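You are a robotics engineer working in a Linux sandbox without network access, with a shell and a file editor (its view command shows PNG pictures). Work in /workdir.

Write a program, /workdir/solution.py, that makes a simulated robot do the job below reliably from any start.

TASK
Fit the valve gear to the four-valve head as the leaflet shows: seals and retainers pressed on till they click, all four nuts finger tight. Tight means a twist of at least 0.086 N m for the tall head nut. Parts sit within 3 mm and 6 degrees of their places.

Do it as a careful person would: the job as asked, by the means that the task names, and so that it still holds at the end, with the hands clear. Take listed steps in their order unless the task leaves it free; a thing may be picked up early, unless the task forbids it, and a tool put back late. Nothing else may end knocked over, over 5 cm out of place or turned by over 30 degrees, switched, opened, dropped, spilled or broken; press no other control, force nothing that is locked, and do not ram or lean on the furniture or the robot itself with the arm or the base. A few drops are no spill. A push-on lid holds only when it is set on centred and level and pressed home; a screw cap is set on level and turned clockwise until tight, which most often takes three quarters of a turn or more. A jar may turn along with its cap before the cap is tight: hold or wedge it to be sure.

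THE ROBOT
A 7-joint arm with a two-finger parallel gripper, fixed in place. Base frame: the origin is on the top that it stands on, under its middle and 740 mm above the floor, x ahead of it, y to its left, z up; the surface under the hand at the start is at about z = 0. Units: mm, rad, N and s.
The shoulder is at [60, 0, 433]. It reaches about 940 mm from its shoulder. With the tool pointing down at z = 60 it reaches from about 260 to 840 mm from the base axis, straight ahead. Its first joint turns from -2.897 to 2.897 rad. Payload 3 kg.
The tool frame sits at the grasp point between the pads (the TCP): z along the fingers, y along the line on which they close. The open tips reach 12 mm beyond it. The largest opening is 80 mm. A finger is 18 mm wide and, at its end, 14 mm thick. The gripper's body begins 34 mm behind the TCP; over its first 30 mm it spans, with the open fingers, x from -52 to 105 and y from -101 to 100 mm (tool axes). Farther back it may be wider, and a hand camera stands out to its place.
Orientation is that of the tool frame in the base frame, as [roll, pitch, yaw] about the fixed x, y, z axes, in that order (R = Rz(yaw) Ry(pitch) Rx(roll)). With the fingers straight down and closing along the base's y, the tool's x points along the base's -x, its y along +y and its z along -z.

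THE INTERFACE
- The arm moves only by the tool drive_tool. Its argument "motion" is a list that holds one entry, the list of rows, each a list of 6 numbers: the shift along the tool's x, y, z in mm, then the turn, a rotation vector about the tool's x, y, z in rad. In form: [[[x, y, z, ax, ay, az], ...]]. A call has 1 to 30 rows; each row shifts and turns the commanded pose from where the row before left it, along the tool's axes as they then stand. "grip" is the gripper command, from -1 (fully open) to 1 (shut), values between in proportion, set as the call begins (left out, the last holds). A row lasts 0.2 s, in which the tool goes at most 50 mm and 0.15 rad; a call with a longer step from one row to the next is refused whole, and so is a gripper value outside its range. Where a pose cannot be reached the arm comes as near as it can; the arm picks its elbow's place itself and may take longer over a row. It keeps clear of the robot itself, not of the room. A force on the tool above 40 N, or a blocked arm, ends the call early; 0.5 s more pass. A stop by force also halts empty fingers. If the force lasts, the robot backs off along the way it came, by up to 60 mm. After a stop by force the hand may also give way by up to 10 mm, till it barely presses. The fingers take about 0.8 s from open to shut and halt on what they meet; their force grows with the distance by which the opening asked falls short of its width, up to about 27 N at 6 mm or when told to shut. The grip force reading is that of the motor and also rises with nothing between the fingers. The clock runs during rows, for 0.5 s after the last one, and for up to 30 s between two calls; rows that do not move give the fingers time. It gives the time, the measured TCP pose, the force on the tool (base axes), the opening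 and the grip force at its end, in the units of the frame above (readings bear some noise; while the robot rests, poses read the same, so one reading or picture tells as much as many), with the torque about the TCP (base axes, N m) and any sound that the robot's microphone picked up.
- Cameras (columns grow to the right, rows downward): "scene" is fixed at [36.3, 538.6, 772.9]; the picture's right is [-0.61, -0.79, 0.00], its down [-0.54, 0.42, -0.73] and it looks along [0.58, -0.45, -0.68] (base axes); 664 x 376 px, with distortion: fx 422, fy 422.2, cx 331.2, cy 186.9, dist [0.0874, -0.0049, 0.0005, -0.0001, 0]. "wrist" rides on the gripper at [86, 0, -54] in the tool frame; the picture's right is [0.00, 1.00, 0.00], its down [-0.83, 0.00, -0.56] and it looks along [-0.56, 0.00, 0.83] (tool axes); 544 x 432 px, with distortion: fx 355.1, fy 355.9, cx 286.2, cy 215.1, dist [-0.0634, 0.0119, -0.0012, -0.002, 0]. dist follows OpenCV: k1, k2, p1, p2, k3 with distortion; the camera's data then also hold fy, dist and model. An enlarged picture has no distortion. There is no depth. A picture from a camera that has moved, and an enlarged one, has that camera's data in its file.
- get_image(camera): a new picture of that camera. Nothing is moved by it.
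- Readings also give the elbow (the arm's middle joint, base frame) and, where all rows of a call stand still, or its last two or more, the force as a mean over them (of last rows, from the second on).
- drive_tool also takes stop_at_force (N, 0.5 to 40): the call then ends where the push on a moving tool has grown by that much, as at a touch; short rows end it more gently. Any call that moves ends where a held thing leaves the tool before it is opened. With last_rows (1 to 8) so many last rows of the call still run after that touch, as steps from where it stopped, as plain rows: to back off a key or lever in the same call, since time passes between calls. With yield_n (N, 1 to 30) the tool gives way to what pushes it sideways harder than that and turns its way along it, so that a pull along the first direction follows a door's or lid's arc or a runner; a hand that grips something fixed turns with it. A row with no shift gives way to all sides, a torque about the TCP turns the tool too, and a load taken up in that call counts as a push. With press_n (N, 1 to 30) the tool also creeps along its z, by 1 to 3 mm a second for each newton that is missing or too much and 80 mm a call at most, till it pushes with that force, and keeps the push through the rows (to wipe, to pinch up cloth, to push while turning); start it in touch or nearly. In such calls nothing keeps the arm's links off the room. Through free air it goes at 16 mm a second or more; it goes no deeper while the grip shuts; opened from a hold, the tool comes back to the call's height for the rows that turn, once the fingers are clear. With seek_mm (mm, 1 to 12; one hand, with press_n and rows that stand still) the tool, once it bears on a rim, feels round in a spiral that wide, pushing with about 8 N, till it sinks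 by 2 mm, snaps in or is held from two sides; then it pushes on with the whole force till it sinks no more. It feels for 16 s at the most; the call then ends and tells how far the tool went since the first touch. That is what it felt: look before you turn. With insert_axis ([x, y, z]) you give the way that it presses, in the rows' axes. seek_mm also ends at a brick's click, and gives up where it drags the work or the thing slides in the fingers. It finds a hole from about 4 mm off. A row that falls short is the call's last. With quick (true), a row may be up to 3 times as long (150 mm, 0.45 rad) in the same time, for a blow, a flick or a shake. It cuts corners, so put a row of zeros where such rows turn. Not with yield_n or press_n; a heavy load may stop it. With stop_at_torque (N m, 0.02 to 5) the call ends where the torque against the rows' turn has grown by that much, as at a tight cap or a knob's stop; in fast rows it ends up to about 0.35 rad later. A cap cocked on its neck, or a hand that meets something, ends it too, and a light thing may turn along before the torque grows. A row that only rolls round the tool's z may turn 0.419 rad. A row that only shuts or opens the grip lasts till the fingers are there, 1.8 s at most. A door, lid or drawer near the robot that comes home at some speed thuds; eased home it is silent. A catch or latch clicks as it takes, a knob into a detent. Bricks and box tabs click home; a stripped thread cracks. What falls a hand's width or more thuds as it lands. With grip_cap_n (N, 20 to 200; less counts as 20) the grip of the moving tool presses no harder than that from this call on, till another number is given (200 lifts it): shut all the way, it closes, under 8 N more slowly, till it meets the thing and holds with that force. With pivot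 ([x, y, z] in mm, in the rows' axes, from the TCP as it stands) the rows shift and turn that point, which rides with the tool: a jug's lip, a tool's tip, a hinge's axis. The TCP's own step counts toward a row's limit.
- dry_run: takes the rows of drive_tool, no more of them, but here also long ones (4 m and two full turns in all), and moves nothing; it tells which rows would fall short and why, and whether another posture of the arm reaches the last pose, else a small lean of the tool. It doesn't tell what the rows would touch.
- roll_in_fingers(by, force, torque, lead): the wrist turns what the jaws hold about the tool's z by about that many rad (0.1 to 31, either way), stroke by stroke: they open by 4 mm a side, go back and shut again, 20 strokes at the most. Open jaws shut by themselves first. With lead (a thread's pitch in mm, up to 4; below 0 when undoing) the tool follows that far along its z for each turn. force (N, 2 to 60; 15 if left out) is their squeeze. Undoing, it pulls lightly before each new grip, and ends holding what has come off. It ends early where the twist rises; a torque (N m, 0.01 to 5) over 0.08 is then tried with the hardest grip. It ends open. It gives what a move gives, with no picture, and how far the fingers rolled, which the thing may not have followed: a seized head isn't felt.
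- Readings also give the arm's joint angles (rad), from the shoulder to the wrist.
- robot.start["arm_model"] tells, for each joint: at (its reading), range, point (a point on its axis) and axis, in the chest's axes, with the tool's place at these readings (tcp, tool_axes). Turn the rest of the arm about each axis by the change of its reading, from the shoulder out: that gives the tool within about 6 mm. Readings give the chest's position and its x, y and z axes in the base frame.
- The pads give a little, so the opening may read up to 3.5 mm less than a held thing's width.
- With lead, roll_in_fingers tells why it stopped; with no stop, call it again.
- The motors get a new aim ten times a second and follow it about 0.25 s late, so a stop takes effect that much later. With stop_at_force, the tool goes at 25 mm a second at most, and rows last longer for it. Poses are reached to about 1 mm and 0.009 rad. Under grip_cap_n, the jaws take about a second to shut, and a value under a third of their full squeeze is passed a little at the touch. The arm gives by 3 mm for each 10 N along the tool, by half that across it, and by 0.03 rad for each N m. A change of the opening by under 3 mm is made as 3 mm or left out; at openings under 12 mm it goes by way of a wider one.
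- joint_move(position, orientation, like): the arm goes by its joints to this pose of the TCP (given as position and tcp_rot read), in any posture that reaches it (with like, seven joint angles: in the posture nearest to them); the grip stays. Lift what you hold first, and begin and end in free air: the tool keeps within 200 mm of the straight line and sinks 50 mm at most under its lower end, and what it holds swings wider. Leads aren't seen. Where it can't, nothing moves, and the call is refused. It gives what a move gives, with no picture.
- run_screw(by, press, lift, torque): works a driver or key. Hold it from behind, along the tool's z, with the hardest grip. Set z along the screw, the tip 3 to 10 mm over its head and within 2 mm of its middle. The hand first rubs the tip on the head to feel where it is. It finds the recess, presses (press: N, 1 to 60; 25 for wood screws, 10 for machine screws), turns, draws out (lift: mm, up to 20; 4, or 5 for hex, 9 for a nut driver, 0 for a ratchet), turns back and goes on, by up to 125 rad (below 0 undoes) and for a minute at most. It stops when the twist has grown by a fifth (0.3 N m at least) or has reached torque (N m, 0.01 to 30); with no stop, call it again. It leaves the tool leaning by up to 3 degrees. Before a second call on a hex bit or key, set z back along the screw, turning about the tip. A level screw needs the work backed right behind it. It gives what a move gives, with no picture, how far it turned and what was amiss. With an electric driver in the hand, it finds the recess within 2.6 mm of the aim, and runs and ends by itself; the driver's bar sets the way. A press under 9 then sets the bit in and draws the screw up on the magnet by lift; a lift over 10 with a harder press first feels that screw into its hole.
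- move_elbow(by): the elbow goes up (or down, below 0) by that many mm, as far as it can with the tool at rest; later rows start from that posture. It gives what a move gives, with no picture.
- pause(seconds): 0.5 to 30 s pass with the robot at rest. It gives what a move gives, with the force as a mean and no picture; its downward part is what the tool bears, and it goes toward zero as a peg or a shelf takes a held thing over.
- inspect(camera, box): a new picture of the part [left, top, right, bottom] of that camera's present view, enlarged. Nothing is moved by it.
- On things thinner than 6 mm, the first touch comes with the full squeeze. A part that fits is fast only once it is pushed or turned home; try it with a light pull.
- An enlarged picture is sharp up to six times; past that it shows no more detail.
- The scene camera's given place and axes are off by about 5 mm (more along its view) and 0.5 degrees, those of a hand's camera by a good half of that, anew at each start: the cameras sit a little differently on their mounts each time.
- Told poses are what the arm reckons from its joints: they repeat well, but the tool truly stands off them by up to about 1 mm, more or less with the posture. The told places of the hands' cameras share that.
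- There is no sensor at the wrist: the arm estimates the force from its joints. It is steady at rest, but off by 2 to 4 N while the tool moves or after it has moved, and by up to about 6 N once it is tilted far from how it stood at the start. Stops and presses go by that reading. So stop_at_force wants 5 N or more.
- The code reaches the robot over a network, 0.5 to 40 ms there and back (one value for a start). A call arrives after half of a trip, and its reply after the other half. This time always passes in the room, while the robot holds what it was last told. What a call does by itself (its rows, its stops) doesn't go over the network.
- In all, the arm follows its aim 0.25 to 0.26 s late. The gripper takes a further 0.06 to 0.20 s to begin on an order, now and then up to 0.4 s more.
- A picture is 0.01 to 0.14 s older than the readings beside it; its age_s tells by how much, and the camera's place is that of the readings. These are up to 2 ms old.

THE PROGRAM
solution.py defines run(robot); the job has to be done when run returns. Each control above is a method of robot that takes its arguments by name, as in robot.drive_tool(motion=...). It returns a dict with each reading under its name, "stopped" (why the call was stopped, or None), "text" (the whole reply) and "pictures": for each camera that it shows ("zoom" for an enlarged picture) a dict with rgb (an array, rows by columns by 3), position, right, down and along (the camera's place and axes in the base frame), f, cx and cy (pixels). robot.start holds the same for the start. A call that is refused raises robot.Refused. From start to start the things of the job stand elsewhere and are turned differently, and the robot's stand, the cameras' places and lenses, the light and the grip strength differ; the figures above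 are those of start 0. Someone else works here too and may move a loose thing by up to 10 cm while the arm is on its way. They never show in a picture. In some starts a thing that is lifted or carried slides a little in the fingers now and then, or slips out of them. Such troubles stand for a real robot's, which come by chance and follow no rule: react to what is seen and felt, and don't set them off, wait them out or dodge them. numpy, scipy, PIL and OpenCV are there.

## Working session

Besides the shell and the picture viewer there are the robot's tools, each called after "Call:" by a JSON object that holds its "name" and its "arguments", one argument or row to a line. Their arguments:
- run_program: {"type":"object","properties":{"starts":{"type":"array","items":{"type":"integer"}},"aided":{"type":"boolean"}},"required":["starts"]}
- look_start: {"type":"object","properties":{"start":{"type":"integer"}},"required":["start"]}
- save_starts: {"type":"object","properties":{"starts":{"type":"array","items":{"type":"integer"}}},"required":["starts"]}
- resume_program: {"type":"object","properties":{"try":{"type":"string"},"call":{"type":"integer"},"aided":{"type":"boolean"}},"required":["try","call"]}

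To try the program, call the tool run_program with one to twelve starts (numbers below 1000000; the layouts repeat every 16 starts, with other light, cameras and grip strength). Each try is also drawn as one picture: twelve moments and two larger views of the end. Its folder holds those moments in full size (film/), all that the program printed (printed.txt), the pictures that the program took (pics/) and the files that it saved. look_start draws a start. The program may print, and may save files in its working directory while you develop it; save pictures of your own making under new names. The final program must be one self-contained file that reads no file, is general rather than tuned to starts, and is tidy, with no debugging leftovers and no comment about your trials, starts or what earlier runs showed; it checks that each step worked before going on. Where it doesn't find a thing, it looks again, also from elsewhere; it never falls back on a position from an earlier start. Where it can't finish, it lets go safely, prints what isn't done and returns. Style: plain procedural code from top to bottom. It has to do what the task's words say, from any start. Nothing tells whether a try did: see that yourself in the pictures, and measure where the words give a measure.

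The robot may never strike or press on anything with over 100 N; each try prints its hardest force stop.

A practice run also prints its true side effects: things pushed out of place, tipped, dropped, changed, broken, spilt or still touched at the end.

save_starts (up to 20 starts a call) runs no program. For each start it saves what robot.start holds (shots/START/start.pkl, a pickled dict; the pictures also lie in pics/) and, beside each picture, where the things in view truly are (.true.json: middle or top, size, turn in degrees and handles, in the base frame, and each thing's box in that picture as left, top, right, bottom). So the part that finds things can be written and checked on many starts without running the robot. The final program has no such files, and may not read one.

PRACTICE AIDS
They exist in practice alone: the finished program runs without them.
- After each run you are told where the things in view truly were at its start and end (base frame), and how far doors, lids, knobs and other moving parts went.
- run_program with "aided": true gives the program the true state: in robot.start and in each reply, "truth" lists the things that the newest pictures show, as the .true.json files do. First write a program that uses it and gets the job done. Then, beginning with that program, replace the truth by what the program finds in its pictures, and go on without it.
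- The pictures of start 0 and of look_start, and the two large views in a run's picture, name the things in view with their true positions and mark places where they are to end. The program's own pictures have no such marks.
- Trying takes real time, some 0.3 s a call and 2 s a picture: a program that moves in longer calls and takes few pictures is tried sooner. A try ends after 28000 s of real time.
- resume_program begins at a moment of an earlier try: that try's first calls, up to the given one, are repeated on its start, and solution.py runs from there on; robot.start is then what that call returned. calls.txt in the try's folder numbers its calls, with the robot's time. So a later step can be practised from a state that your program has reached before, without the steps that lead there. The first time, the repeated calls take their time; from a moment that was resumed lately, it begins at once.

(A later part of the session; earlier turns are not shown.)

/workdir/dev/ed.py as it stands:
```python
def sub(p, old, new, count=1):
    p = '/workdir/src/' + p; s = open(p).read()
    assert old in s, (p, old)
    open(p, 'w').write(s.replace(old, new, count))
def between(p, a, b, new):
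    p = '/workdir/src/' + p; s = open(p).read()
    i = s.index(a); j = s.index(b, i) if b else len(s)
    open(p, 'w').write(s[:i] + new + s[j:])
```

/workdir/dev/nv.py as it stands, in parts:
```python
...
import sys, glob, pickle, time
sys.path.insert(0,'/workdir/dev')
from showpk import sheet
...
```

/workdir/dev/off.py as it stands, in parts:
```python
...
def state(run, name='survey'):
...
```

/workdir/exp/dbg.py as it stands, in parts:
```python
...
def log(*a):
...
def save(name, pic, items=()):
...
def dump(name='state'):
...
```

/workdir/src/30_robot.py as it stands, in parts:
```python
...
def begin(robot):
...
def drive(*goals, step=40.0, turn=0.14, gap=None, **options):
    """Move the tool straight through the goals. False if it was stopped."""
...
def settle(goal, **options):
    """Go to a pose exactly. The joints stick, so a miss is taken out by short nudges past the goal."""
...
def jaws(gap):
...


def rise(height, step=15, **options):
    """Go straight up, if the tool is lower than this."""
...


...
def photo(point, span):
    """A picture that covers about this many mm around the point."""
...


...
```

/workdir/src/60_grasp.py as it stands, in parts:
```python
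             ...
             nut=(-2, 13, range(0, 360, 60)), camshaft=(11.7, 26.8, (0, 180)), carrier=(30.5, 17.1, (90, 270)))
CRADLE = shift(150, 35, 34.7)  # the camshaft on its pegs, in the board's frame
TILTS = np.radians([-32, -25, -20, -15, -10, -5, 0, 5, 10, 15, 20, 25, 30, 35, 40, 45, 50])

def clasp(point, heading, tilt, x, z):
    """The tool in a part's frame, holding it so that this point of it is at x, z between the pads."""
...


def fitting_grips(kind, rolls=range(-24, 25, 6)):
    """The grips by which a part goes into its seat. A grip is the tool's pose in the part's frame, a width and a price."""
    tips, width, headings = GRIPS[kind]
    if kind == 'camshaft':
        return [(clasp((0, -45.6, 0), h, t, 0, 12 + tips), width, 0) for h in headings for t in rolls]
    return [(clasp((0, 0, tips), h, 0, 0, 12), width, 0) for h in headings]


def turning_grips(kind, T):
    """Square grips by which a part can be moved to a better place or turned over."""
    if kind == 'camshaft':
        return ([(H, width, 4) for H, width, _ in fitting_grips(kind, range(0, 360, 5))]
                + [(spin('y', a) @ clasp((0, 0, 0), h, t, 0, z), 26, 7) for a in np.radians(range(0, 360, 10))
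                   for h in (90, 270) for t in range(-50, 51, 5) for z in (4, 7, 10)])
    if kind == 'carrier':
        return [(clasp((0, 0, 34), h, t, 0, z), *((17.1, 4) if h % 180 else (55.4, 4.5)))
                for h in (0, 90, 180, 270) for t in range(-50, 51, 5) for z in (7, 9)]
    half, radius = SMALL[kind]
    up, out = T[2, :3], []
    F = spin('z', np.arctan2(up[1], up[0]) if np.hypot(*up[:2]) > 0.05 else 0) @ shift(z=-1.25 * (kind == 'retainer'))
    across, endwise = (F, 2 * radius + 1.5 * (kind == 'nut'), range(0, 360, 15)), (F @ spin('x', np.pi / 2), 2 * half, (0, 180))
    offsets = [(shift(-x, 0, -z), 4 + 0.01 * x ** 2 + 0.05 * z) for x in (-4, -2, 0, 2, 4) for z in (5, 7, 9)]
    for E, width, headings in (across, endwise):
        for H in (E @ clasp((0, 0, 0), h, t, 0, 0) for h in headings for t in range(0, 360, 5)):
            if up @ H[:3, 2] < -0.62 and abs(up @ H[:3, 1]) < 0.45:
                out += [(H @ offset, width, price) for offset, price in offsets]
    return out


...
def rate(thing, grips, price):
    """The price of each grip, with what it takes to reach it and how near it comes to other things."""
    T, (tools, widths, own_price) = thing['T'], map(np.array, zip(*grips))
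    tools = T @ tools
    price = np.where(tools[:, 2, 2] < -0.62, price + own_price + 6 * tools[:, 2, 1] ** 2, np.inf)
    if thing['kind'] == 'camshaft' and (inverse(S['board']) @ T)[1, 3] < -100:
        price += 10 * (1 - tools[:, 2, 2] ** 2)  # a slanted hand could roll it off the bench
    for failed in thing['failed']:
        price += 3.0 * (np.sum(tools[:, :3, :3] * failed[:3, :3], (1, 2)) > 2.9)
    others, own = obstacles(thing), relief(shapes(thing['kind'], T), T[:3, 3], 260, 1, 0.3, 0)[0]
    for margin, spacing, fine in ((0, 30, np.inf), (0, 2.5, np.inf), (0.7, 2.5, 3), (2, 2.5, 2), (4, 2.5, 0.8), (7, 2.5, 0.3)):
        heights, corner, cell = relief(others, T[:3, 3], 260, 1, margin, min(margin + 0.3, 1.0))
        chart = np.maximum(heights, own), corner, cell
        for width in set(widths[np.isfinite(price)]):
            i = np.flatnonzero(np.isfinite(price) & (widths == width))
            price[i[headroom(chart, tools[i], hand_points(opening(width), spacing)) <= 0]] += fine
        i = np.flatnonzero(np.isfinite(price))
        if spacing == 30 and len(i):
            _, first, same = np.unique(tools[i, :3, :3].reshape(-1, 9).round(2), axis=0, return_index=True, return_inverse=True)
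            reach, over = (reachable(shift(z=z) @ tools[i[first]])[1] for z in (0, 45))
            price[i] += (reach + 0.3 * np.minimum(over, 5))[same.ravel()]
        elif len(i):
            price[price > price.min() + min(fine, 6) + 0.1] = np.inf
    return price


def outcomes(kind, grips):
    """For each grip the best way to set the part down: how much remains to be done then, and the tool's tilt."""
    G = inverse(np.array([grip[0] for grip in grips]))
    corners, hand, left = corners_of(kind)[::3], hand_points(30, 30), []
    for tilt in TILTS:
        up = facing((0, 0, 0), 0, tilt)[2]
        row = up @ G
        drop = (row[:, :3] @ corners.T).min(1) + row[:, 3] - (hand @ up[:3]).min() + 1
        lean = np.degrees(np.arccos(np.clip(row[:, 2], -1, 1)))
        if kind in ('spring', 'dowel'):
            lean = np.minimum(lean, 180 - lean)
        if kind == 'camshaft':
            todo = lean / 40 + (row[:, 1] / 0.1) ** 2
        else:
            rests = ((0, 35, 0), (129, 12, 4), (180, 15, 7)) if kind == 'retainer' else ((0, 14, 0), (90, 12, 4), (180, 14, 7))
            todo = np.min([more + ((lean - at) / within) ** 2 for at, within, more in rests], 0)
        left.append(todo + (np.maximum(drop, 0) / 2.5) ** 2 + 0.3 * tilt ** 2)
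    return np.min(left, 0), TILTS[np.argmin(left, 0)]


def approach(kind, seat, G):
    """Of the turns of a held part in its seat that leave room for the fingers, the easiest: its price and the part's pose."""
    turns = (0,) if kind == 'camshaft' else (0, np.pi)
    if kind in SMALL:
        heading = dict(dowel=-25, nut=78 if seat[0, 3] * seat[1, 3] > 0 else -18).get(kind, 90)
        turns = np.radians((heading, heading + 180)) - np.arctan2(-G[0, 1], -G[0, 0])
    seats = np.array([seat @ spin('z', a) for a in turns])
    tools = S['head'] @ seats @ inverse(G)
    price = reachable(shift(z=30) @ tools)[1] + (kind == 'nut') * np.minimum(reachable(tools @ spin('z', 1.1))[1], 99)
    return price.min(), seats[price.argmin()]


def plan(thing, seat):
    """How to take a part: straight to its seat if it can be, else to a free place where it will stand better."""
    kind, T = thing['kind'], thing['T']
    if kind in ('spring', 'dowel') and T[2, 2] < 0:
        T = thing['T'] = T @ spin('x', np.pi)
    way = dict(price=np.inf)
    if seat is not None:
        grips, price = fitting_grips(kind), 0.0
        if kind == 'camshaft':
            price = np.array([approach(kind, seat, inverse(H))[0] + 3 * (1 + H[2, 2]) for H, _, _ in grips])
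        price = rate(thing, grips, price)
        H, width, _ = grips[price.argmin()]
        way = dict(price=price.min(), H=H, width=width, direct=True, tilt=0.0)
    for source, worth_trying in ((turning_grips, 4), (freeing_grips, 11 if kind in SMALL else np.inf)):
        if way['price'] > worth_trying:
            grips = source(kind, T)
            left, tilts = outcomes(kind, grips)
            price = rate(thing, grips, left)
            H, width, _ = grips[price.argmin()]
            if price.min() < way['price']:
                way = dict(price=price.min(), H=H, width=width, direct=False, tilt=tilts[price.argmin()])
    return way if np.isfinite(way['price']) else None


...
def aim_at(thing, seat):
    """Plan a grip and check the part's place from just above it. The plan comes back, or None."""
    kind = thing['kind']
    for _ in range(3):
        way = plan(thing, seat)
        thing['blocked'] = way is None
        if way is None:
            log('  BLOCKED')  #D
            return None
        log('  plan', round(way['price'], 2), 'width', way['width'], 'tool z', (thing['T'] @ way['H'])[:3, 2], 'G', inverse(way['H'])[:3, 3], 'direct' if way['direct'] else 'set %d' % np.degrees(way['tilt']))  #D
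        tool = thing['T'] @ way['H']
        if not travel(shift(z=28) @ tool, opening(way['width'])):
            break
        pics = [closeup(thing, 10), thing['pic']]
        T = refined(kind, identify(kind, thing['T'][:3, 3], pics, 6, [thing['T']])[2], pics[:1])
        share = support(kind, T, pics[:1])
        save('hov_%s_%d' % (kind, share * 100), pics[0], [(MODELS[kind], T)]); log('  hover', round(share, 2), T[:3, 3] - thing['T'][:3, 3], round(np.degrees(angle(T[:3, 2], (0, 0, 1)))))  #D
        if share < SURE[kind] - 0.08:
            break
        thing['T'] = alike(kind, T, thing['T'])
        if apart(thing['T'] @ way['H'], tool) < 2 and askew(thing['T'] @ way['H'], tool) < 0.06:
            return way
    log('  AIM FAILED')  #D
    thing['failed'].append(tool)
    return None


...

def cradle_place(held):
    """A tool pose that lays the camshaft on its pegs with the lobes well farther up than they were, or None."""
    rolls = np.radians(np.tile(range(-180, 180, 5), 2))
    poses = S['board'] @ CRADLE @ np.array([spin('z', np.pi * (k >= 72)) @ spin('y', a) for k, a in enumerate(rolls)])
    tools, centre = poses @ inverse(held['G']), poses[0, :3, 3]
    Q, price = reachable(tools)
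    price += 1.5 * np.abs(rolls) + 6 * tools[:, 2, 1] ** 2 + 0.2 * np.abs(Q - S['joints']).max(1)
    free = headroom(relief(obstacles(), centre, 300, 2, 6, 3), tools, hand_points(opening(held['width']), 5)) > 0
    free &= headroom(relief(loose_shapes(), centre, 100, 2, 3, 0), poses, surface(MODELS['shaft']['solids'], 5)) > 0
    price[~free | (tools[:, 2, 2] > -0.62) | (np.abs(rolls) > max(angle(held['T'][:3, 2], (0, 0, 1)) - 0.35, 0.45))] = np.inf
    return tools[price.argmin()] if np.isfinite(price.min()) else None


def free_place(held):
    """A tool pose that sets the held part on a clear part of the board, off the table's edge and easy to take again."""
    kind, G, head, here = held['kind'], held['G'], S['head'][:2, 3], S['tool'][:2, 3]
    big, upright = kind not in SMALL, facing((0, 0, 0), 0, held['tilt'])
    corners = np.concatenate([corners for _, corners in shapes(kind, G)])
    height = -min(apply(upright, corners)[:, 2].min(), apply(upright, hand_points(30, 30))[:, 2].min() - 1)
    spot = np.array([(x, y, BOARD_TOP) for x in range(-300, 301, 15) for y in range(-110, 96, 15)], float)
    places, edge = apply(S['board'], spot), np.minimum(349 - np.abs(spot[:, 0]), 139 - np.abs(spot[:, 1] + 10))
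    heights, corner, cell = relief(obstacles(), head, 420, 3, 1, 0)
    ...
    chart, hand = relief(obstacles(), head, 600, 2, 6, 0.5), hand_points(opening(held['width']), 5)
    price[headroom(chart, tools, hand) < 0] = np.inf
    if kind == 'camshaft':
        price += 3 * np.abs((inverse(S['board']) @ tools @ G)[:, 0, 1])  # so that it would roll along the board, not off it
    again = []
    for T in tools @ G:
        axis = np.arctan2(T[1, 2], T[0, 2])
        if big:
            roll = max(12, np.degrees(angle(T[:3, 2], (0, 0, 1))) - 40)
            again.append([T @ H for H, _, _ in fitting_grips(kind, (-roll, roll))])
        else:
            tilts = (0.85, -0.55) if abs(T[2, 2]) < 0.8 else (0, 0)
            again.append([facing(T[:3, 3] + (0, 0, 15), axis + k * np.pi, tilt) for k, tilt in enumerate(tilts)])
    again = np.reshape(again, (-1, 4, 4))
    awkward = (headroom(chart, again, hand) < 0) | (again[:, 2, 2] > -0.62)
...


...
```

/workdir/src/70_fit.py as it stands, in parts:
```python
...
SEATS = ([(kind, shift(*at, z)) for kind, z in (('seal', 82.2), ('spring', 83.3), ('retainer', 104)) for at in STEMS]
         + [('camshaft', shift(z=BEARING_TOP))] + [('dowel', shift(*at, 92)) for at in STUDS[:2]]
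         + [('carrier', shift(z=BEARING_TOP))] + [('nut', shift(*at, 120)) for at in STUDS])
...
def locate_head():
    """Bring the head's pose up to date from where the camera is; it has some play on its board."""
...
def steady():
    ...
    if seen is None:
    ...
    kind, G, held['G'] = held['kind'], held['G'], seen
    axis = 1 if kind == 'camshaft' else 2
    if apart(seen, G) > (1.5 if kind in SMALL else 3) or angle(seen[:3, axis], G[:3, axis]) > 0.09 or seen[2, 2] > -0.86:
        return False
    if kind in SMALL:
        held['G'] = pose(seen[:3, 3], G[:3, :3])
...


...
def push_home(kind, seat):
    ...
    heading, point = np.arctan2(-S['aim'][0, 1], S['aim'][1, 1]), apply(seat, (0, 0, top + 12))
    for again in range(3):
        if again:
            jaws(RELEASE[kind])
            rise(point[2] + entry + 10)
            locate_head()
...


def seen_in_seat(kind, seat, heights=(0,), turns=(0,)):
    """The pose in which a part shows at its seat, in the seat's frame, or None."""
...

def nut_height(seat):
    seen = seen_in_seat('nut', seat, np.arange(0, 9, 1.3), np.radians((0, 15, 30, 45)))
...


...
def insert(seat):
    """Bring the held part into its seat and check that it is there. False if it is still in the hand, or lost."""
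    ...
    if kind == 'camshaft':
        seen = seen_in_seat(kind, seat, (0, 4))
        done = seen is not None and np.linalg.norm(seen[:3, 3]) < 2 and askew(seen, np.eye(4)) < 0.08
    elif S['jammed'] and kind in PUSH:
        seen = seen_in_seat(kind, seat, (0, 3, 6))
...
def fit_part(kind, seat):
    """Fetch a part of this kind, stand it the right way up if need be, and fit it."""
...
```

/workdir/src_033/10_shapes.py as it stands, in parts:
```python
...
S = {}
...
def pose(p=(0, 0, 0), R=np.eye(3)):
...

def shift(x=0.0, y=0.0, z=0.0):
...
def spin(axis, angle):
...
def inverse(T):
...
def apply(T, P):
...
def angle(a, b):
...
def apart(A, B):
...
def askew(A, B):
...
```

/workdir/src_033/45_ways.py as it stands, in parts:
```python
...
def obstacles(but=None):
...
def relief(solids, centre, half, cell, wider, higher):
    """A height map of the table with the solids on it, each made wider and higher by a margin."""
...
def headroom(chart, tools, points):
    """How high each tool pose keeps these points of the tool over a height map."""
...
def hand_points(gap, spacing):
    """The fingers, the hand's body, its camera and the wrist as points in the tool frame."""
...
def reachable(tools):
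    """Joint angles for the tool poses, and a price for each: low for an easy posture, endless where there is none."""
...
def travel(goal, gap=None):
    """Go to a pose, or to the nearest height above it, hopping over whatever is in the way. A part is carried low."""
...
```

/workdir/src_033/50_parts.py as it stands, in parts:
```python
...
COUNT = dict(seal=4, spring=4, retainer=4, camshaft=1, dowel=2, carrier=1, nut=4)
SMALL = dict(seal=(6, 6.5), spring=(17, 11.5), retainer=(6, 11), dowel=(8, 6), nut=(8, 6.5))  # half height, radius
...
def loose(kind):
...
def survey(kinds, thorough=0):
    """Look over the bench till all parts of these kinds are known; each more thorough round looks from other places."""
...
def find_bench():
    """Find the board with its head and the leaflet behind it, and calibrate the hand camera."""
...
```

```bash
cd /workdir && cp -r src src_034 && cat > /tmp/e.py <<'EOF'
import sys; sys.path.insert(0,'/workdir/dev')
from ed import *
g = '60_grasp.py'
sub(g, "CRADLE = shift(150, 35, 34.7)  # the camshaft on its pegs, in the board's frame\n", "")
sub(g, "def fitting_grips(kind, rolls=range(-24, 25, 6)):", "def fitting_grips(kind, rolls=range(0, 360, 6)):")
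sub(g, "for H, width, _ in fitting_grips(kind, range(0, 360, 5))]", "for H, width, _ in fitting_grips(kind)]")
sub(g, '''    if thing['kind'] == 'camshaft' and (inverse(S['board']) @ T)[1, 3] < -100:
        price += 10 * (1 - tools[:, 2, 2] ** 2)  # a slanted hand could roll it off the bench
''', '''    if thing['kind'] == 'camshaft':
        price += 4 * (1 - tools[:, 2, 2] ** 2)  # a slanted hand may set it rolling
''')
sub(g, "todo = lean / 40 + (row[:, 1] / 0.1) ** 2", "todo = (row[:, 1] / 0.1) ** 2")
between(g, "def approach(", "    tools = S['head'] @ seats", '''def approach(kind, seat, G):
    """Of the turns of a held part in its seat that leave room for the fingers, the easiest: its price and the part's pose."""
    turns = (0, np.pi)
    if kind in SMALL:
        heading = dict(dowel=-25, nut=78 if seat[0, 3] * seat[1, 3] > 0 else -18).get(kind, 90)
        turns = np.radians((heading, heading + 180)) - np.arctan2(-G[0, 1], -G[0, 0])
    seats = np.array([seat @ spin('z', a) for a in turns])
    if kind == 'camshaft':  # where the hand would lean too far, it goes in upright and the lobes are turned up afterwards
        seats = np.array([seat @ spin('y', np.arctan2(G[2, 0], -G[2, 2]) * (G[2, 2] > -0.9))])
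''')
sub(g, "approach(kind, seat, inverse(H))[0] + 3 * (1 + H[2, 2]) for H", "approach(kind, seat, inverse(H))[0] + min(5 + 5 * H[2, 2], 1) for H")
between(g, "def cradle_place(", "def free_place(", "")
sub(g, '''            roll = max(12, np.degrees(angle(T[:3, 2], (0, 0, 1))) - 40)
            again.append([T @ H for H, _, _ in fitting_grips(kind, (-roll, roll))])
''', '''            again.append([pose(T[:3, 3]) @ spin('z', np.arctan2(-T[0, 1], T[1, 1])) @ H for H, _, _ in fitting_grips(kind, [0])])
''')
sub(g, '''    for again in range(3):
        goal = cradle_place(held) if held['kind'] == 'camshaft' and not again else None
        goal = free_place(held) if goal is None else goal
''', '''    for _ in range(3):
        goal = free_place(held)
''')
f = '70_fit.py'
sub(f, '''    axis = 1 if kind == 'camshaft' else 2
    if apart(seen, G) > (1.5 if kind in SMALL else 3) or angle(seen[:3, axis], G[:3, axis]) > 0.09 or seen[2, 2] > -0.86:
        return False
''', '''    axis, lean = (1, askew(seen, G)) if kind == 'camshaft' else (2, angle(seen[:3, 2], (0, 0, -1)))
    if apart(seen, G) > (1.5 if kind in SMALL else 3) or angle(seen[:3, axis], G[:3, axis]) > 0.09 or lean > 0.25:
        return False
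''')
sub(f, '''def nut_height(''', '''def turn_by_gear(seat, roll):
    """Turn the camshaft in its bearings, stroke by stroke, by the rim of its gear."""
    strokes = int(np.ceil(abs(roll) / 0.7))
    arcs = np.array([[seat @ spin('y', a) @ clasp((0, -63, 0), h, 0, 0, 8) for a in np.linspace(-roll, roll, 5) / strokes / 2]
                     for h in (90, 270)])
    arc = min(arcs, key=lambda arc: reachable(S['head'] @ arc)[1].max())
    if not (travel(shift(z=50) @ S['head'] @ arc[2], 44) and locate_head()):
        return
    arc = S['head'] @ arc
    if settle(shift(z=27) @ arc[2]) and settle(arc[2], step=3, stop_at_force=8):
        for _ in range(strokes):
            turned = drive(*arc[::-1][2 * (_ == 0):], stop_at_force=15) and jaws(28) and drive(*arc, stop_at_force=20)
            log('  gear', turned, S['gap'], round(S['force'], 1))  #D
            if not (jaws(44) and turned):
                break
        drive(arc[3], arc[2])
    rise(arc[2, 2, 3] + 50, 10)


def lobes_up(seat):
    """Check that the camshaft lies in its bearings, and turn it till its lobes point up. False if it doesn't lie so."""
    for again in range(5):
        seen = seen_in_seat('camshaft', seat, (0, 4))
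        if seen is None or np.linalg.norm(seen[:3, 3]) > 2 or angle(seen[:3, 1], (0, 1, 0)) > 0.06:
            return False
        roll = np.arctan2(seen[0, 2], seen[2, 2])
        if abs(roll) < (0.05 if again < 3 else 0.085):
            return True
        turn_by_gear(seat, -roll)
    return False


def nut_height(''')
sub(f, '''        seen = seen_in_seat(kind, seat, (0, 4))
        done = seen is not None and np.linalg.norm(seen[:3, 3]) < 2 and askew(seen, np.eye(4)) < 0.08
''', '''        done = lobes_up(seat)
''')
EOF
python3 /tmp/e.py; grep -n "seen\[2, 2\] > -0.86" -r src_034; grep -n "carrier=(30.5" src/60_grasp.py
```

```text
src_034/70_fit.py:59:    if apart(seen, G) > (1.5 if kind in SMALL else 3) or angle(seen[:3, axis], G[:3, axis]) > 0.09 or seen[2, 2] > -0.86:
7:             nut=(-2, 13, range(0, 360, 60)), camshaft=(11.7, 26.8, (0, 180)), carrier=(30.5, 17.1, (90, 270)))
```

```bash
cd /workdir && cat > /tmp/e.py <<'EOF'
import sys; sys.path.insert(0,'/workdir/dev')
from ed import *
f = '70_fit.py'
sub(f, '''    axis, lean = (1, askew(seen, G)) if kind == 'camshaft' else (2, angle(seen[:3, 2], (0, 0, -1)))
    if apart(seen, G) > (1.5 if kind in SMALL else 3) or angle(seen[:3, axis], G[:3, axis]) > 0.09 or lean > 0.25:
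''', '''    axis = 1 if kind == 'camshaft' else 2
    if apart(seen, G) > (1.5 if kind in SMALL else 3) or angle(seen[:3, axis], G[:3, axis]) > 0.09:
''')
between(f, "    arc = S['head'] @ arc\n", "def lobes_up", '''    arc = S['head'] @ arc
    if settle(shift(z=27) @ arc[2]) and settle(arc[2], step=3, stop_at_force=8):
        for _ in range(strokes):
            turned = drive(arc[0], stop_at_force=15) and jaws(28) and drive(*arc[1:], stop_at_force=20)
            log('  gear', turned, S['gap'], round(S['force'], 1))  #D
            if not (jaws(44) and turned):
                break
        drive(arc[2])
    rise(arc[2, 2, 3] + 50, 10)


''')
EOF
python3 /tmp/e.py; cat > exp/seal.py <<'EOF'


_push_home = push_home
def push_home(kind, seat):
    if kind == 'seal':
        pic = photo(apply(S['head'] @ seat, (0, 0, 14)), 70); save('dropped', pic)
    return _push_home(kind, seat)

def run(robot):
    begin(robot)
    find_bench(); survey(list(COUNT)); dump('survey')
    for kind, seat in SEATS[:4] + SEATS[12:13]:
        log('=====', kind, seat[:3, 3])
        if kind == 'camshaft' or S['t'] < 800:
            print(kind, fit_part(kind, seat), round(S['t']), end='; ')
    if S['fitted'][-1][0] == 'camshaft':
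        S['fitted'].pop(); log('===== extra')
        turn_by_gear(seat, 1.3 if S['head'][1, 3] > 0 else -2.5)
        print(lobes_up(seat))
    rise(200)
EOF
./mk.sh seal; cat > dev/t_cradle.py <<'EOF'
from off import *
import time
for run in sys.argv[1:]:
    state(run); t = loose('camshaft')[0]; seat = SEATS[12][1]; S['things'] = [x for x in S['things'] if x['kind'] not in ('seal','spring','retainer')]
    S['fitted'] = SEATS[:12]; t0 = time.time(); w = plan(t, seat); up = t['T'][2, :3]
    tool = t['T'] @ w['H']; p, turned = approach('camshaft', seat, inverse(w['H']))
    arcs = np.array([[seat @ spin('y', a) @ clasp((0, -63, 0), h, 0, 0, 8) for a in np.linspace(-.35, .35, 5)] for h in (90, 270)])
    chart = relief(obstacles(), S['head'][:3, 3], 260, 0.5, 1, 0)
    print(run, 'roll %d p%.1f w%d tilt %d' % (np.degrees(np.arctan2(up[0], up[2])), w['price'], w['width'], np.degrees(np.arccos(-tool[2, 2]))), w['direct'], 'roll in head %d' % np.degrees(np.arctan2(turned[0, 2], turned[2, 2])),
          'tool z', (turned @ w['H'])[2, 2].round(2), [reachable(S['head'] @ a)[1].max().round(1) for a in arcs], [headroom(chart, S['head'] @ a, hand_points(44, 1.5)).min().round(1) for a in arcs], '%.0fs' % (time.time() - t0), flush=True)
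EOF
cd dev; python3 t_cradle.py $(ls ../runs | grep -E '^033') 034_start41 029_start13 029_start15 029_start8
```

```text
1889 solution.py
033_start16 roll 1 p0.2 w26 tilt 8 True roll in head 0 tool z -0.99 [np.float64(1.1), np.float64(0.5)] [np.float64(1.4), np.float64(1.4)] 3s
033_start17 roll 97 p1.3 w26 tilt 10 True roll in head -96 tool z -1.0 [np.float64(1.3), np.float64(0.2)] [np.float64(1.4), np.float64(1.4)] 3s
033_start18 roll 15 p1.0 w26 tilt 2 True roll in head 0 tool z -0.95 [np.float64(1.2), np.float64(0.2)] [np.float64(1.4), np.float64(1.4)] 3s
033_start20 roll -169 p2.1 w26 tilt 23 True roll in head -168 tool z -1.0 [np.float64(1.2), np.float64(0.2)] [np.float64(1.4), np.float64(1.4)] 4s
033_start21 roll 11 p0.9 w26 tilt 10 True roll in head 0 tool z -0.98 [np.float64(1.3), np.float64(0.2)] [np.float64(1.4), np.float64(1.4)] 3s
033_start22 roll 10 p1.7 w26 tilt 13 True roll in head 0 tool z -0.95 [np.float64(1.3), np.float64(0.3)] [np.float64(1.4), np.float64(1.4)] 3s
033_start23 roll -12 p0.7 w26 tilt 15 True roll in head 0 tool z -1.0 [np.float64(1.4), np.float64(0.3)] [np.float64(1.4), np.float64(1.4)] 3s
033_start26 roll -94 p1.2 w26 tilt 9 True roll in head 102 tool z -1.0 [np.float64(0.2), np.float64(0.2)] [np.float64(1.4), np.float64(1.4)] 3s
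033_start27 roll -1 p8.0 w26 tilt 21 False roll in head 0 tool z -0.98 [np.float64(1.4), np.float64(0.4)] [np.float64(1.4), np.float64(1.4)] 3s
033_start28 roll 10 p2.4 w26 tilt 22 True roll in head -29 tool z -1.0 [np.float64(1.5), np.float64(0.5)] [np.float64(1.4), np.float64(1.4)] 3s
033_start30 roll -3 p0.7 w26 tilt 2 True roll in head 0 tool z -0.99 [np.float64(1.4), np.float64(0.4)] [np.float64(1.4), np.float64(1.4)] 3s
033_start35 roll -60 p8.3 w26 tilt 18 False roll in head 50 tool z -0.97 [np.float64(1.3), np.float64(0.3)] [np.float64(1.4), np.float64(1.4)] 4s
034_start41 roll 8 p1.3 w26 tilt 11 True roll in head 0 tool z -0.98 [np.float64(1.3), np.float64(0.3)] [np.float64(1.4), np.float64(1.4)] 3sTraceback (most recent call last):
  File "/workdir/dev/t_cradle.py", line 5, in <module>
    S['fitted'] = SEATS[:12]; t0 = time.time(); w = plan(t, seat); up = t['T'][2, :3]
                                                    ~~~~^^^^^^^^^
  File "/workdir/solution.py", line 1260, in plan
    price = rate(thing, grips, price)
  File "/workdir/solution.py", line 1197, in rate
    for failed in thing['failed']:
                  ~~~~~^^^^^^^^^^
KeyError: 'failed'
```

Call:
{"name": "run_program", "arguments": {
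  "starts": [28,22,58,51,36,39,49,52,21,43]
}}

```text
start 28: the program ran to its end; ended at 1587 s after 963 calls; force stops 3, the hardest at 52 N; side effects: none; picture: runs/035_start28/film.png
truly, at the start (base frame, mm): valve spring middle [640.0, -392.0, 29.0], turned -12.0 degrees; valve spring middle [662.0, -343.0, 29.0], turned 168.0 degrees; valve spring middle [626.0, -70.0, 11.0], turned -45.0 degrees; valve spring middle [669.0, -469.0, 17.0], turned -89.0 degrees; camshaft middle [239.0, 142.0, 22.0], turned 17.0 degrees; hollow dowel middle [511.0, -62.0, 20.0], turned 133.0 degrees; hollow dowel middle [354.0, 129.0, 20.0], turned -122.0 degrees; rocker carrier middle [237.0, -11.0, 32.0], turned 135.0 degrees; stem seal middle [482.0, 6.0, 18.0], turned -158.0 degrees; spring retainer middle [610.0, -297.0, 18.0], turned 2.0 degrees; stem seal middle [511.0, -384.0, 18.0], turned 158.0 degrees; spring retainer middle [755.0, -295.0, 18.0], turned -59.0 degrees; stem seal middle [599.0, -217.0, 18.0], turned 14.0 degrees; spring retainer middle [783.0, -356.0, 6.0], turned 130.0 degrees; stem seal middle [558.0, -404.0, 18.0], turned 76.0 degrees; spring retainer middle [739.0, -400.0, 6.0], turned -21.0 degrees
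truly, at the end (base frame, mm): valve spring middle [640.0, -392.0, 29.0], turned -12.0 degrees; valve spring middle [662.0, -343.0, 29.0], turned 168.0 degrees; valve spring middle [626.0, -70.0, 11.0], turned -45.0 degrees; valve spring middle [669.0, -469.0, 17.0], turned -89.0 degrees; camshaft middle [463.0, -160.0, 90.0], turned 135.0 degrees; hollow dowel middle [511.0, -62.0, 20.0], turned 133.0 degrees; hollow dowel middle [354.0, 129.0, 20.0], turned -122.0 degrees; rocker carrier middle [237.0, -11.0, 32.0], turned 135.0 degrees; stem seal middle [485.0, -33.0, 18.0], turned -156.0 degrees; spring retainer middle [610.0, -297.0, 18.0], turned 2.0 degrees; stem seal middle [511.0, -384.0, 18.0], turned 158.0 degrees; spring retainer middle [755.0, -295.0, 18.0], turned -59.0 degrees; stem seal middle [599.0, -217.0, 18.0], turned 14.0 degrees; spring retainer middle [783.0, -356.0, 6.0], turned 130.0 degrees; stem seal middle [558.0, -404.0, 18.0], turned 76.0 degrees; spring retainer middle [739.0, -400.0, 6.0], turned -21.0 degrees
seal False 1413; camshaft True 1498; True

start 22: the program ran to its end; ended at 1414 s after 898 calls; force stops 0; side effects: none; picture: runs/035_start22/film.png
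truly, at the start (base frame, mm): valve spring middle [560.0, 4.0, 29.0], turned 57.0 degrees; valve spring middle [523.0, -279.0, 29.0], turned 17.0 degrees; valve spring middle [660.0, -448.0, 29.0], turned -64.0 degrees; valve spring middle [725.0, -240.0, 29.0], turned -58.0 degrees; camshaft middle [269.0, 167.0, 22.0], turned 40.0 degrees; hollow dowel middle [468.0, 47.0, 20.0], turned 82.0 degrees; hollow dowel middle [368.0, 235.0, 8.0], turned -93.0 degrees; rocker carrier middle [245.0, -39.0, 27.0], turned -37.0 degrees; stem seal middle [639.0, -295.0, 18.0], turned 31.0 degrees; spring retainer middle [545.0, 51.0, 8.0], turned -50.0 degrees; stem seal middle [510.0, -319.0, 18.0], turned -3.0 degrees; spring retainer middle [558.0, -364.0, 18.0], turned 113.0 degrees; stem seal middle [618.0, -10.0, 6.0], turned 6.0 degrees; spring retainer middle [641.0, -198.0, 18.0], turned 174.0 degrees; stem seal middle [476.0, -258.0, 18.0], turned -180.0 degrees; spring retainer middle [607.0, -396.0, 18.0], turned 79.0 degrees
truly, at the end (base frame, mm): valve spring middle [612.0, -64.0, 29.0], turned 58.0 degrees; valve spring middle [523.0, -279.0, 29.0], turned 17.0 degrees; valve spring middle [660.0, -448.0, 29.0], turned -64.0 degrees; valve spring middle [725.0, -240.0, 29.0], turned -58.0 degrees; camshaft middle [498.0, -124.0, 90.0], turned 135.0 degrees; hollow dowel middle [468.0, 47.0, 20.0], turned 82.0 degrees; hollow dowel middle [368.0, 235.0, 8.0], turned -93.0 degrees; rocker carrier middle [245.0, -39.0, 27.0], turned -37.0 degrees; stem seal middle [639.0, -295.0, 18.0], turned 31.0 degrees; spring retainer middle [545.0, 51.0, 8.0], turned -50.0 degrees; stem seal middle [510.0, -319.0, 18.0], turned -3.0 degrees; spring retainer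 middle [558.0, -364.0, 18.0], turned 113.0 degrees; stem seal middle [701.0, -176.0, 18.0], turned 6.0 degrees; spring retainer middle [641.0, -198.0, 18.0], turned 174.0 degrees; stem seal middle [590.0, -320.0, 18.0], turned 177.0 degrees; spring retainer middle [607.0, -396.0, 18.0], turned 79.0 degrees
seal False 1251; camshaft True 1324; True

start 58: the program ran to its end; ended at 1076 s after 646 calls; force stops 0; side effects: none; picture: runs/035_start58/film.png
truly, at the start (base frame, mm): valve spring middle [467.0, -88.0, 29.0], turned -67.0 degrees; valve spring middle [254.0, 40.0, 29.0], turned 4.0 degrees; valve spring middle [196.0, -13.0, 11.0], turned 135.0 degrees; valve spring middle [448.0, 55.0, 29.0], turned 176.0 degrees; camshaft middle [764.0, 194.0, 24.0], turned 147.0 degrees; hollow dowel middle [634.0, 244.0, 20.0], turned -164.0 degrees; hollow dowel middle [636.0, 448.0, 20.0], turned 70.0 degrees; rocker carrier middle [696.0, 400.0, 32.0], turned 45.0 degrees; stem seal middle [617.0, 67.0, 18.0], turned 135.0 degrees; spring retainer middle [268.0, 111.0, 6.0], turned 136.0 degrees; stem seal middle [327.0, 94.0, 18.0], turned -113.0 degrees; spring retainer middle [374.0, -176.0, 6.0], turned -145.0 degrees; stem seal middle [286.0, -34.0, 18.0], turned 153.0 degrees; spring retainer middle [583.0, -18.0, 6.0], turned 96.0 degrees; stem seal middle [388.0, -133.0, 18.0], turned -153.0 degrees; spring retainer middle [397.0, 197.0, 18.0], turned 122.0 degrees
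truly, at the end (base frame, mm): valve spring middle [467.0, -88.0, 29.0], turned -67.0 degrees; valve spring middle [254.0, 40.0, 29.0], turned 4.0 degrees; valve spring middle [448.0, 55.0, 29.0], turned 176.0 degrees; camshaft middle [548.0, 174.0, 90.0], turned 45.0 degrees; hollow dowel middle [634.0, 244.0, 20.0], turned -164.0 degrees; hollow dowel middle [636.0, 448.0, 20.0], turned 70.0 degrees; rocker carrier middle [696.0, 400.0, 32.0], turned 45.0 degrees; stem seal middle [558.0, 211.0, 83.0], turned -27.0 degrees; spring retainer middle [268.0, 111.0, 6.0], turned 136.0 degrees; stem seal middle [327.0, 94.0, 18.0], turned -113.0 degrees; spring retainer middle [374.0, -176.0, 6.0], turned -145.0 degrees; spring retainer middle [583.0, -18.0, 6.0], turned 96.0 degrees; stem seal middle [388.0, -133.0, 18.0], turned -153.0 degrees; spring retainer middle [397.0, 197.0, 18.0], turned 122.0 degrees; tall head nut middle [791.0, 410.0, 19.0], turned -44.0 degrees; tall head nut middle [830.0, 227.0, 7.0], turned -9.0 degrees
seal True 913; camshaft True 1010; True

start 51: the program ran to its end; ended at 1070 s after 689 calls; force stops 0; side effects: none; picture: runs/035_start51/film.png
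truly, at the start (base frame, mm): valve spring middle [598.0, 362.0, 29.0], turned -84.0 degrees; valve spring middle [557.0, 384.0, 29.0], turned 94.0 degrees; valve spring middle [687.0, 113.0, 17.0], turned 77.0 degrees; valve spring middle [477.0, 137.0, 29.0], turned 4.0 degrees; camshaft middle [290.0, 230.0, 35.0], turned 180.0 degrees; hollow dowel middle [354.0, 370.0, 20.0], turned 155.0 degrees; rocker carrier middle [175.0, 210.0, 32.0], turned 180.0 degrees; stem seal middle [604.0, 117.0, 6.0], turned 43.0 degrees; spring retainer middle [767.0, 327.0, 18.0], turned 139.0 degrees; stem seal middle [418.0, 385.0, 18.0], turned 105.0 degrees; spring retainer middle [421.0, 142.0, 18.0], turned 76.0 degrees; stem seal middle [736.0, 408.0, 18.0], turned 126.0 degrees; spring retainer middle [761.0, 168.0, 18.0], turned -10.0 degrees; stem seal middle [565.0, 323.0, 18.0], turned 166.0 degrees; spring retainer middle [564.0, 152.0, 18.0], turned 12.0 degrees; tall head nut middle [481.0, 407.0, 19.0], turned 128.0 degrees
truly, at the end (base frame, mm): valve spring middle [598.0, 362.0, 29.0], turned -84.0 degrees; valve spring middle [557.0, 384.0, 29.0], turned 94.0 degrees; valve spring middle [477.0, 137.0, 29.0], turned 4.0 degrees; camshaft middle [441.0, 265.0, 90.0], turned 180.0 degrees; hollow dowel middle [354.0, 370.0, 20.0], turned 155.0 degrees; rocker carrier middle [175.0, 210.0, 32.0], turned 180.0 degrees; spring retainer middle [767.0, 327.0, 18.0], turned 139.0 degrees; stem seal middle [408.0, 245.0, 83.0], turned -157.0 degrees; spring retainer middle [421.0, 142.0, 18.0], turned 76.0 degrees; stem seal middle [736.0, 408.0, 18.0], turned 126.0 degrees; spring retainer middle [761.0, 168.0, 18.0], turned -10.0 degrees; stem seal middle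 [408.0, 275.0, 83.0], turned -154.0 degrees; spring retainer middle [564.0, 152.0, 18.0], turned 12.0 degrees; tall head nut middle [481.0, 407.0, 19.0], turned 128.0 degrees; tall head nut middle [226.0, 385.0, 19.0], turned -170.0 degrees; tall head nut middle [316.0, 335.0, 19.0], turned 55.0 degrees
seal True 466; seal True 972; camshaft True 1013; True

start 36: the program ran to its end; ended at 1349 s after 883 calls; force stops 0; side effects: none; picture: runs/035_start36/film.png
truly, at the start (base frame, mm): valve spring middle [274.0, -571.0, 29.0], turned 0.0 degrees; valve spring middle [133.0, -749.0, 29.0], turned -51.0 degrees; valve spring middle [395.0, -412.0, 29.0], turned -37.0 degrees; valve spring middle [402.0, -642.0, 29.0], turned -114.0 degrees; camshaft middle [79.0, -293.0, 16.0], turned 2.0 degrees; hollow dowel middle [139.0, -407.0, 20.0], turned -107.0 degrees; hollow dowel middle [348.0, -108.0, 20.0], turned -152.0 degrees; rocker carrier middle [210.0, -175.0, 32.0], turned 90.0 degrees; stem seal middle [222.0, -734.0, 18.0], turned 89.0 degrees; spring retainer middle [433.0, -572.0, 6.0], turned -81.0 degrees; spring retainer middle [388.0, -522.0, 18.0], turned -165.0 degrees; stem seal middle [402.0, -748.0, 18.0], turned -136.0 degrees; spring retainer middle [168.0, -668.0, 18.0], turned -19.0 degrees; stem seal middle [365.0, -656.0, 18.0], turned -86.0 degrees; tall head nut middle [422.0, -294.0, 8.0], turned -86.0 degrees; tall head nut middle [402.0, -135.0, 19.0], turned 172.0 degrees
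truly, at the end (base frame, mm): valve spring middle [274.0, -571.0, 29.0], turned 0.0 degrees; valve spring middle [133.0, -749.0, 29.0], turned -51.0 degrees; valve spring middle [395.0, -412.0, 29.0], turned -37.0 degrees; valve spring middle [402.0, -642.0, 29.0], turned -114.0 degrees; camshaft middle [264.0, -441.0, 90.0], turned 90.0 degrees; hollow dowel middle [139.0, -407.0, 20.0], turned -107.0 degrees; hollow dowel middle [348.0, -108.0, 20.0], turned -152.0 degrees; rocker carrier middle [210.0, -175.0, 32.0], turned 90.0 degrees; stem seal middle [222.0, -734.0, 18.0], turned 89.0 degrees; spring retainer middle [433.0, -572.0, 6.0], turned -81.0 degrees; spring retainer middle [388.0, -522.0, 18.0], turned -165.0 degrees; stem seal middle [402.0, -748.0, 18.0], turned -136.0 degrees; spring retainer middle [168.0, -668.0, 18.0], turned -19.0 degrees; stem seal middle [221.0, -321.0, 18.0], turned -128.0 degrees; tall head nut middle [422.0, -294.0, 8.0], turned -86.0 degrees; tall head nut middle [402.0, -135.0, 19.0], turned 172.0 degrees
seal False 1142; camshaft True 1244; True

start 39: the program ran to its end; ended at 1382 s after 866 calls; force stops 0; side effects: none; picture: runs/035_start39/film.png
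truly, at the start (base frame, mm): valve spring middle [374.0, -333.0, 17.0], turned -71.0 degrees; valve spring middle [222.0, -717.0, 29.0], turned -83.0 degrees; valve spring middle [54.0, -518.0, 11.0], turned 91.0 degrees; valve spring middle [179.0, -713.0, 29.0], turned -54.0 degrees; camshaft middle [367.0, -121.0, 22.0], turned -24.0 degrees; hollow dowel middle [64.0, -370.0, 6.0], turned -90.0 degrees; hollow dowel middle [379.0, -206.0, 8.0], turned 99.0 degrees; rocker carrier middle [160.0, -175.0, 32.0], turned 90.0 degrees; stem seal middle [203.0, -780.0, 18.0], turned -13.0 degrees; spring retainer middle [325.0, -567.0, 18.0], turned 126.0 degrees; stem seal middle [232.0, -675.0, 18.0], turned 140.0 degrees; spring retainer middle [379.0, -764.0, 6.0], turned -154.0 degrees; stem seal middle [349.0, -371.0, 18.0], turned -89.0 degrees; spring retainer middle [190.0, -595.0, 18.0], turned 116.0 degrees; stem seal middle [233.0, -771.0, 18.0], turned 10.0 degrees; spring retainer middle [377.0, -589.0, 6.0], turned 132.0 degrees
truly, at the end (base frame, mm): valve spring middle [374.0, -333.0, 17.0], turned -71.0 degrees; valve spring middle [222.0, -717.0, 29.0], turned -83.0 degrees; valve spring middle [54.0, -518.0, 11.0], turned 91.0 degrees; valve spring middle [179.0, -713.0, 29.0], turned -54.0 degrees; camshaft middle [214.0, -440.0, 90.0], turned 90.0 degrees; hollow dowel middle [64.0, -370.0, 6.0], turned -90.0 degrees; hollow dowel middle [379.0, -206.0, 8.0], turned 99.0 degrees; rocker carrier middle [160.0, -175.0, 32.0], turned 90.0 degrees; stem seal middle [203.0, -780.0, 18.0], turned -13.0 degrees; spring retainer middle [325.0, -567.0, 18.0], turned 126.0 degrees; stem seal middle [232.0, -675.0, 18.0], turned 140.0 degrees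; spring retainer middle [379.0, -764.0, 6.0], turned -154.0 degrees; stem seal middle [261.0, -590.0, 18.0], turned -52.0 degrees; spring retainer middle [190.0, -595.0, 18.0], turned 116.0 degrees; stem seal middle [233.0, -771.0, 18.0], turned 10.0 degrees; spring retainer middle [377.0, -589.0, 6.0], turned 132.0 degrees
seal False 1222; camshaft True 1307; True

start 49: the program ran to its end; ended at 948 s after 615 calls; force stops 0; side effects: none; picture: runs/035_start49/film.png
truly, at the start (base frame, mm): valve spring middle [676.0, 264.0, 29.0], turned 11.0 degrees; valve spring middle [686.0, 215.0, 29.0], turned -140.0 degrees; valve spring middle [562.0, 414.0, 29.0], turned -115.0 degrees; valve spring middle [450.0, 165.0, 17.0], turned 74.0 degrees; camshaft middle [264.0, 467.0, 22.0], turned 84.0 degrees; hollow dowel middle [115.0, 431.0, 20.0], turned 116.0 degrees; hollow dowel middle [79.0, 361.0, 8.0], turned -177.0 degrees; rocker carrier middle [175.0, 260.0, 32.0], turned -180.0 degrees; stem seal middle [771.0, 439.0, 18.0], turned -99.0 degrees; spring retainer middle [305.0, 338.0, 18.0], turned 17.0 degrees; stem seal middle [551.0, 290.0, 18.0], turned -119.0 degrees; spring retainer middle [570.0, 164.0, 6.0], turned 73.0 degrees; stem seal middle [807.0, 179.0, 6.0], turned 53.0 degrees; spring retainer middle [588.0, 245.0, 18.0], turned 107.0 degrees; stem seal middle [633.0, 167.0, 6.0], turned -38.0 degrees; spring retainer middle [740.0, 370.0, 18.0], turned -101.0 degrees
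truly, at the end (base frame, mm): valve spring middle [676.0, 264.0, 29.0], turned 11.0 degrees; valve spring middle [686.0, 215.0, 29.0], turned -140.0 degrees; valve spring middle [562.0, 414.0, 29.0], turned -115.0 degrees; valve spring middle [450.0, 165.0, 17.0], turned 74.0 degrees; camshaft middle [440.0, 314.0, 90.0], turned -180.0 degrees; hollow dowel middle [115.0, 431.0, 20.0], turned 116.0 degrees; hollow dowel middle [79.0, 361.0, 8.0], turned -177.0 degrees; rocker carrier middle [175.0, 260.0, 32.0], turned -180.0 degrees; stem seal middle [473.0, 295.0, 83.0], turned 71.0 degrees; spring retainer middle [305.0, 338.0, 18.0], turned 17.0 degrees; stem seal middle [407.0, 295.0, 83.0], turned 159.0 degrees; spring retainer middle [570.0, 164.0, 6.0], turned 73.0 degrees; stem seal middle [407.0, 325.0, 83.0], turned -46.0 degrees; spring retainer middle [588.0, 245.0, 18.0], turned 107.0 degrees; stem seal middle [473.0, 325.0, 83.0], turned 112.0 degrees; spring retainer middle [740.0, 370.0, 18.0], turned -101.0 degrees
seal True 219; seal True 496; seal True 676; seal True 798; camshaft True 898; True

start 52: the program ran to its end; ended at 1379 s after 909 calls; force stops 0; side effects: none; picture: runs/035_start52/film.png
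truly, at the start (base frame, mm): valve spring middle [133.0, -749.0, 29.0], turned -51.0 degrees; valve spring middle [395.0, -412.0, 29.0], turned -37.0 degrees; valve spring middle [402.0, -642.0, 29.0], turned -114.0 degrees; camshaft middle [79.0, -293.0, 16.0], turned 2.0 degrees; hollow dowel middle [139.0, -407.0, 20.0], turned -107.0 degrees; hollow dowel middle [348.0, -108.0, 20.0], turned -152.0 degrees; rocker carrier middle [210.0, -175.0, 32.0], turned 90.0 degrees; spring retainer middle [433.0, -572.0, 6.0], turned -81.0 degrees; stem seal middle [110.0, -586.0, 6.0], turned -81.0 degrees; spring retainer middle [388.0, -522.0, 18.0], turned -165.0 degrees; stem seal middle [402.0, -748.0, 18.0], turned -136.0 degrees; spring retainer middle [168.0, -668.0, 18.0], turned -19.0 degrees; stem seal middle [365.0, -656.0, 18.0], turned -86.0 degrees; tall head nut middle [422.0, -294.0, 8.0], turned -86.0 degrees; tall head nut middle [402.0, -135.0, 19.0], turned 172.0 degrees; tall head nut middle [224.0, -281.0, 19.0], turned 129.0 degrees
truly, at the end (base frame, mm): valve spring middle [274.0, -571.0, 29.0], turned 0.0 degrees; valve spring middle [133.0, -749.0, 29.0], turned -51.0 degrees; valve spring middle [395.0, -412.0, 29.0], turned -37.0 degrees; valve spring middle [402.0, -642.0, 29.0], turned -114.0 degrees; camshaft middle [264.0, -441.0, 90.0], turned 90.0 degrees; hollow dowel middle [139.0, -407.0, 20.0], turned -107.0 degrees; hollow dowel middle [348.0, -108.0, 20.0], turned -152.0 degrees; rocker carrier middle [210.0, -175.0, 32.0], turned 90.0 degrees; spring retainer middle [433.0, -572.0, 6.0], turned -81.0 degrees; stem seal middle [371.0, -322.0, 18.0], turned -38.0 degrees; spring retainer middle [388.0, -522.0, 18.0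], turned -165.0 degrees; stem seal middle [402.0, -748.0, 18.0], turned -136.0 degrees; spring retainer middle [168.0, -668.0, 18.0], turned -19.0 degrees; stem seal middle [365.0, -656.0, 18.0], turned -86.0 degrees; tall head nut middle [422.0, -294.0, 8.0], turned -86.0 degrees; tall head nut middle [402.0, -135.0, 19.0], turned 172.0 degrees
seal False 1188; camshaft True 1280; True

start 21: the program ran to its end; ended at 779 s after 510 calls; force stops 0; side effects: none; picture: runs/035_start21/film.png
truly, at the start (base frame, mm): valve spring middle [665.0, 387.0, 12.0], turned -1.0 degrees; valve spring middle [755.0, 277.0, 29.0], turned -96.0 degrees; valve spring middle [767.0, 47.0, 12.0], turned -180.0 degrees; valve spring middle [650.0, 186.0, 29.0], turned 97.0 degrees; camshaft middle [121.0, 342.0, 22.0], turned 89.0 degrees; hollow dowel middle [363.0, 70.0, 8.0], turned -30.0 degrees; rocker carrier middle [254.0, 154.0, 32.0], turned 6.0 degrees; stem seal middle [672.0, 70.0, 6.0], turned 55.0 degrees; spring retainer middle [804.0, 316.0, 18.0], turned 116.0 degrees; stem seal middle [809.0, 225.0, 18.0], turned 131.0 degrees; spring retainer middle [820.0, 62.0, 6.0], turned 177.0 degrees; stem seal middle [694.0, 131.0, 18.0], turned -105.0 degrees; spring retainer middle [515.0, 317.0, 18.0], turned -164.0 degrees; stem seal middle [854.0, 235.0, 6.0], turned 52.0 degrees; spring retainer middle [771.0, 134.0, 18.0], turned -67.0 degrees; tall head nut middle [588.0, 338.0, 19.0], turned 30.0 degrees
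truly, at the end (base frame, mm): valve spring middle [665.0, 387.0, 12.0], turned -1.0 degrees; valve spring middle [755.0, 277.0, 29.0], turned -96.0 degrees; valve spring middle [767.0, 47.0, 12.0], turned -180.0 degrees; valve spring middle [650.0, 186.0, 29.0], turned 97.0 degrees; camshaft middle [491.0, 215.0, 90.0], turned 180.0 degrees; hollow dowel middle [363.0, 70.0, 8.0], turned -30.0 degrees; rocker carrier middle [254.0, 154.0, 32.0], turned 6.0 degrees; stem seal middle [458.0, 225.0, 83.0], turned 67.0 degrees; spring retainer middle [804.0, 316.0, 18.0], turned 116.0 degrees; stem seal middle [524.0, 195.0, 83.0], turned 25.0 degrees; spring retainer middle [820.0, 62.0, 6.0], turned 177.0 degrees; stem seal middle [458.0, 195.0, 83.0], turned 155.0 degrees; spring retainer middle [515.0, 317.0, 18.0], turned -164.0 degrees; stem seal middle [524.0, 225.0, 83.0], turned -23.0 degrees; spring retainer middle [771.0, 134.0, 18.0], turned -67.0 degrees; tall head nut middle [588.0, 338.0, 19.0], turned 30.0 degrees
seal True 288; seal True 332; seal True 613; seal True 683; camshaft True 730; True

start 43: the program ran to its end; ended at 895 s after 587 calls; force stops 0; side effects: none; picture: runs/035_start43/film.png
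truly, at the start (base frame, mm): valve spring middle [552.0, -438.0, 29.0], turned -157.0 degrees; valve spring middle [381.0, -311.0, 29.0], turned 21.0 degrees; valve spring middle [532.0, -526.0, 11.0], turned -42.0 degrees; valve spring middle [594.0, -418.0, 29.0], turned -75.0 degrees; camshaft middle [272.0, -191.0, 34.0], turned -43.0 degrees; hollow dowel middle [442.0, -83.0, 20.0], turned -16.0 degrees; hollow dowel middle [526.0, -102.0, 20.0], turned -66.0 degrees; rocker carrier middle [312.0, -19.0, 32.0], turned -133.0 degrees; stem seal middle [402.0, -106.0, 18.0], turned 6.0 degrees; spring retainer middle [725.0, -436.0, 18.0], turned 46.0 degrees; stem seal middle [517.0, -51.0, 6.0], turned 119.0 degrees; spring retainer middle [683.0, -527.0, 6.0], turned -20.0 degrees; stem seal middle [663.0, -239.0, 18.0], turned -119.0 degrees; spring retainer middle [817.0, -353.0, 6.0], turned -21.0 degrees; stem seal middle [711.0, -249.0, 6.0], turned 173.0 degrees; spring retainer middle [707.0, -341.0, 18.0], turned -175.0 degrees
truly, at the end (base frame, mm): camshaft middle [464.0, -229.0, 90.0], turned 135.0 degrees; hollow dowel middle [442.0, -83.0, 20.0], turned -16.0 degrees; hollow dowel middle [526.0, -102.0, 20.0], turned -66.0 degrees; rocker carrier middle [312.0, -19.0, 32.0], turned -133.0 degrees; stem seal middle [426.0, -220.0, 83.0], turned -113.0 degrees; spring retainer middle [725.0, -436.0, 18.0], turned 46.0 degrees; stem seal middle [447.0, -199.0, 83.0], turned 114.0 degrees; spring retainer middle [683.0, -527.0, 6.0], turned -20.0 degrees; stem seal middle [494.0, -246.0, 83.0], turned 160.0 degrees; spring retainer middle [817.0, -353.0, 6.0], turned -21.0 degrees; stem seal middle [473.0, -267.0, 83.0], turned -35.0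 degrees; spring retainer middle [707.0, -341.0, 18.0], turned -175.0 degrees; tall head nut middle [231.0, -133.0, 19.0], turned -131.0 degrees; tall head nut middle [586.0, -189.0, 19.0], turned -40.0 degrees; tall head nut middle [226.0, 55.0, 7.0], turned 108.0 degrees; four-valve head middle [460.0, -233.0, 67.0], turned 135.0 degrees
seal True 250; seal True 293; seal True 477; seal True 713; camshaft True 801; True
```

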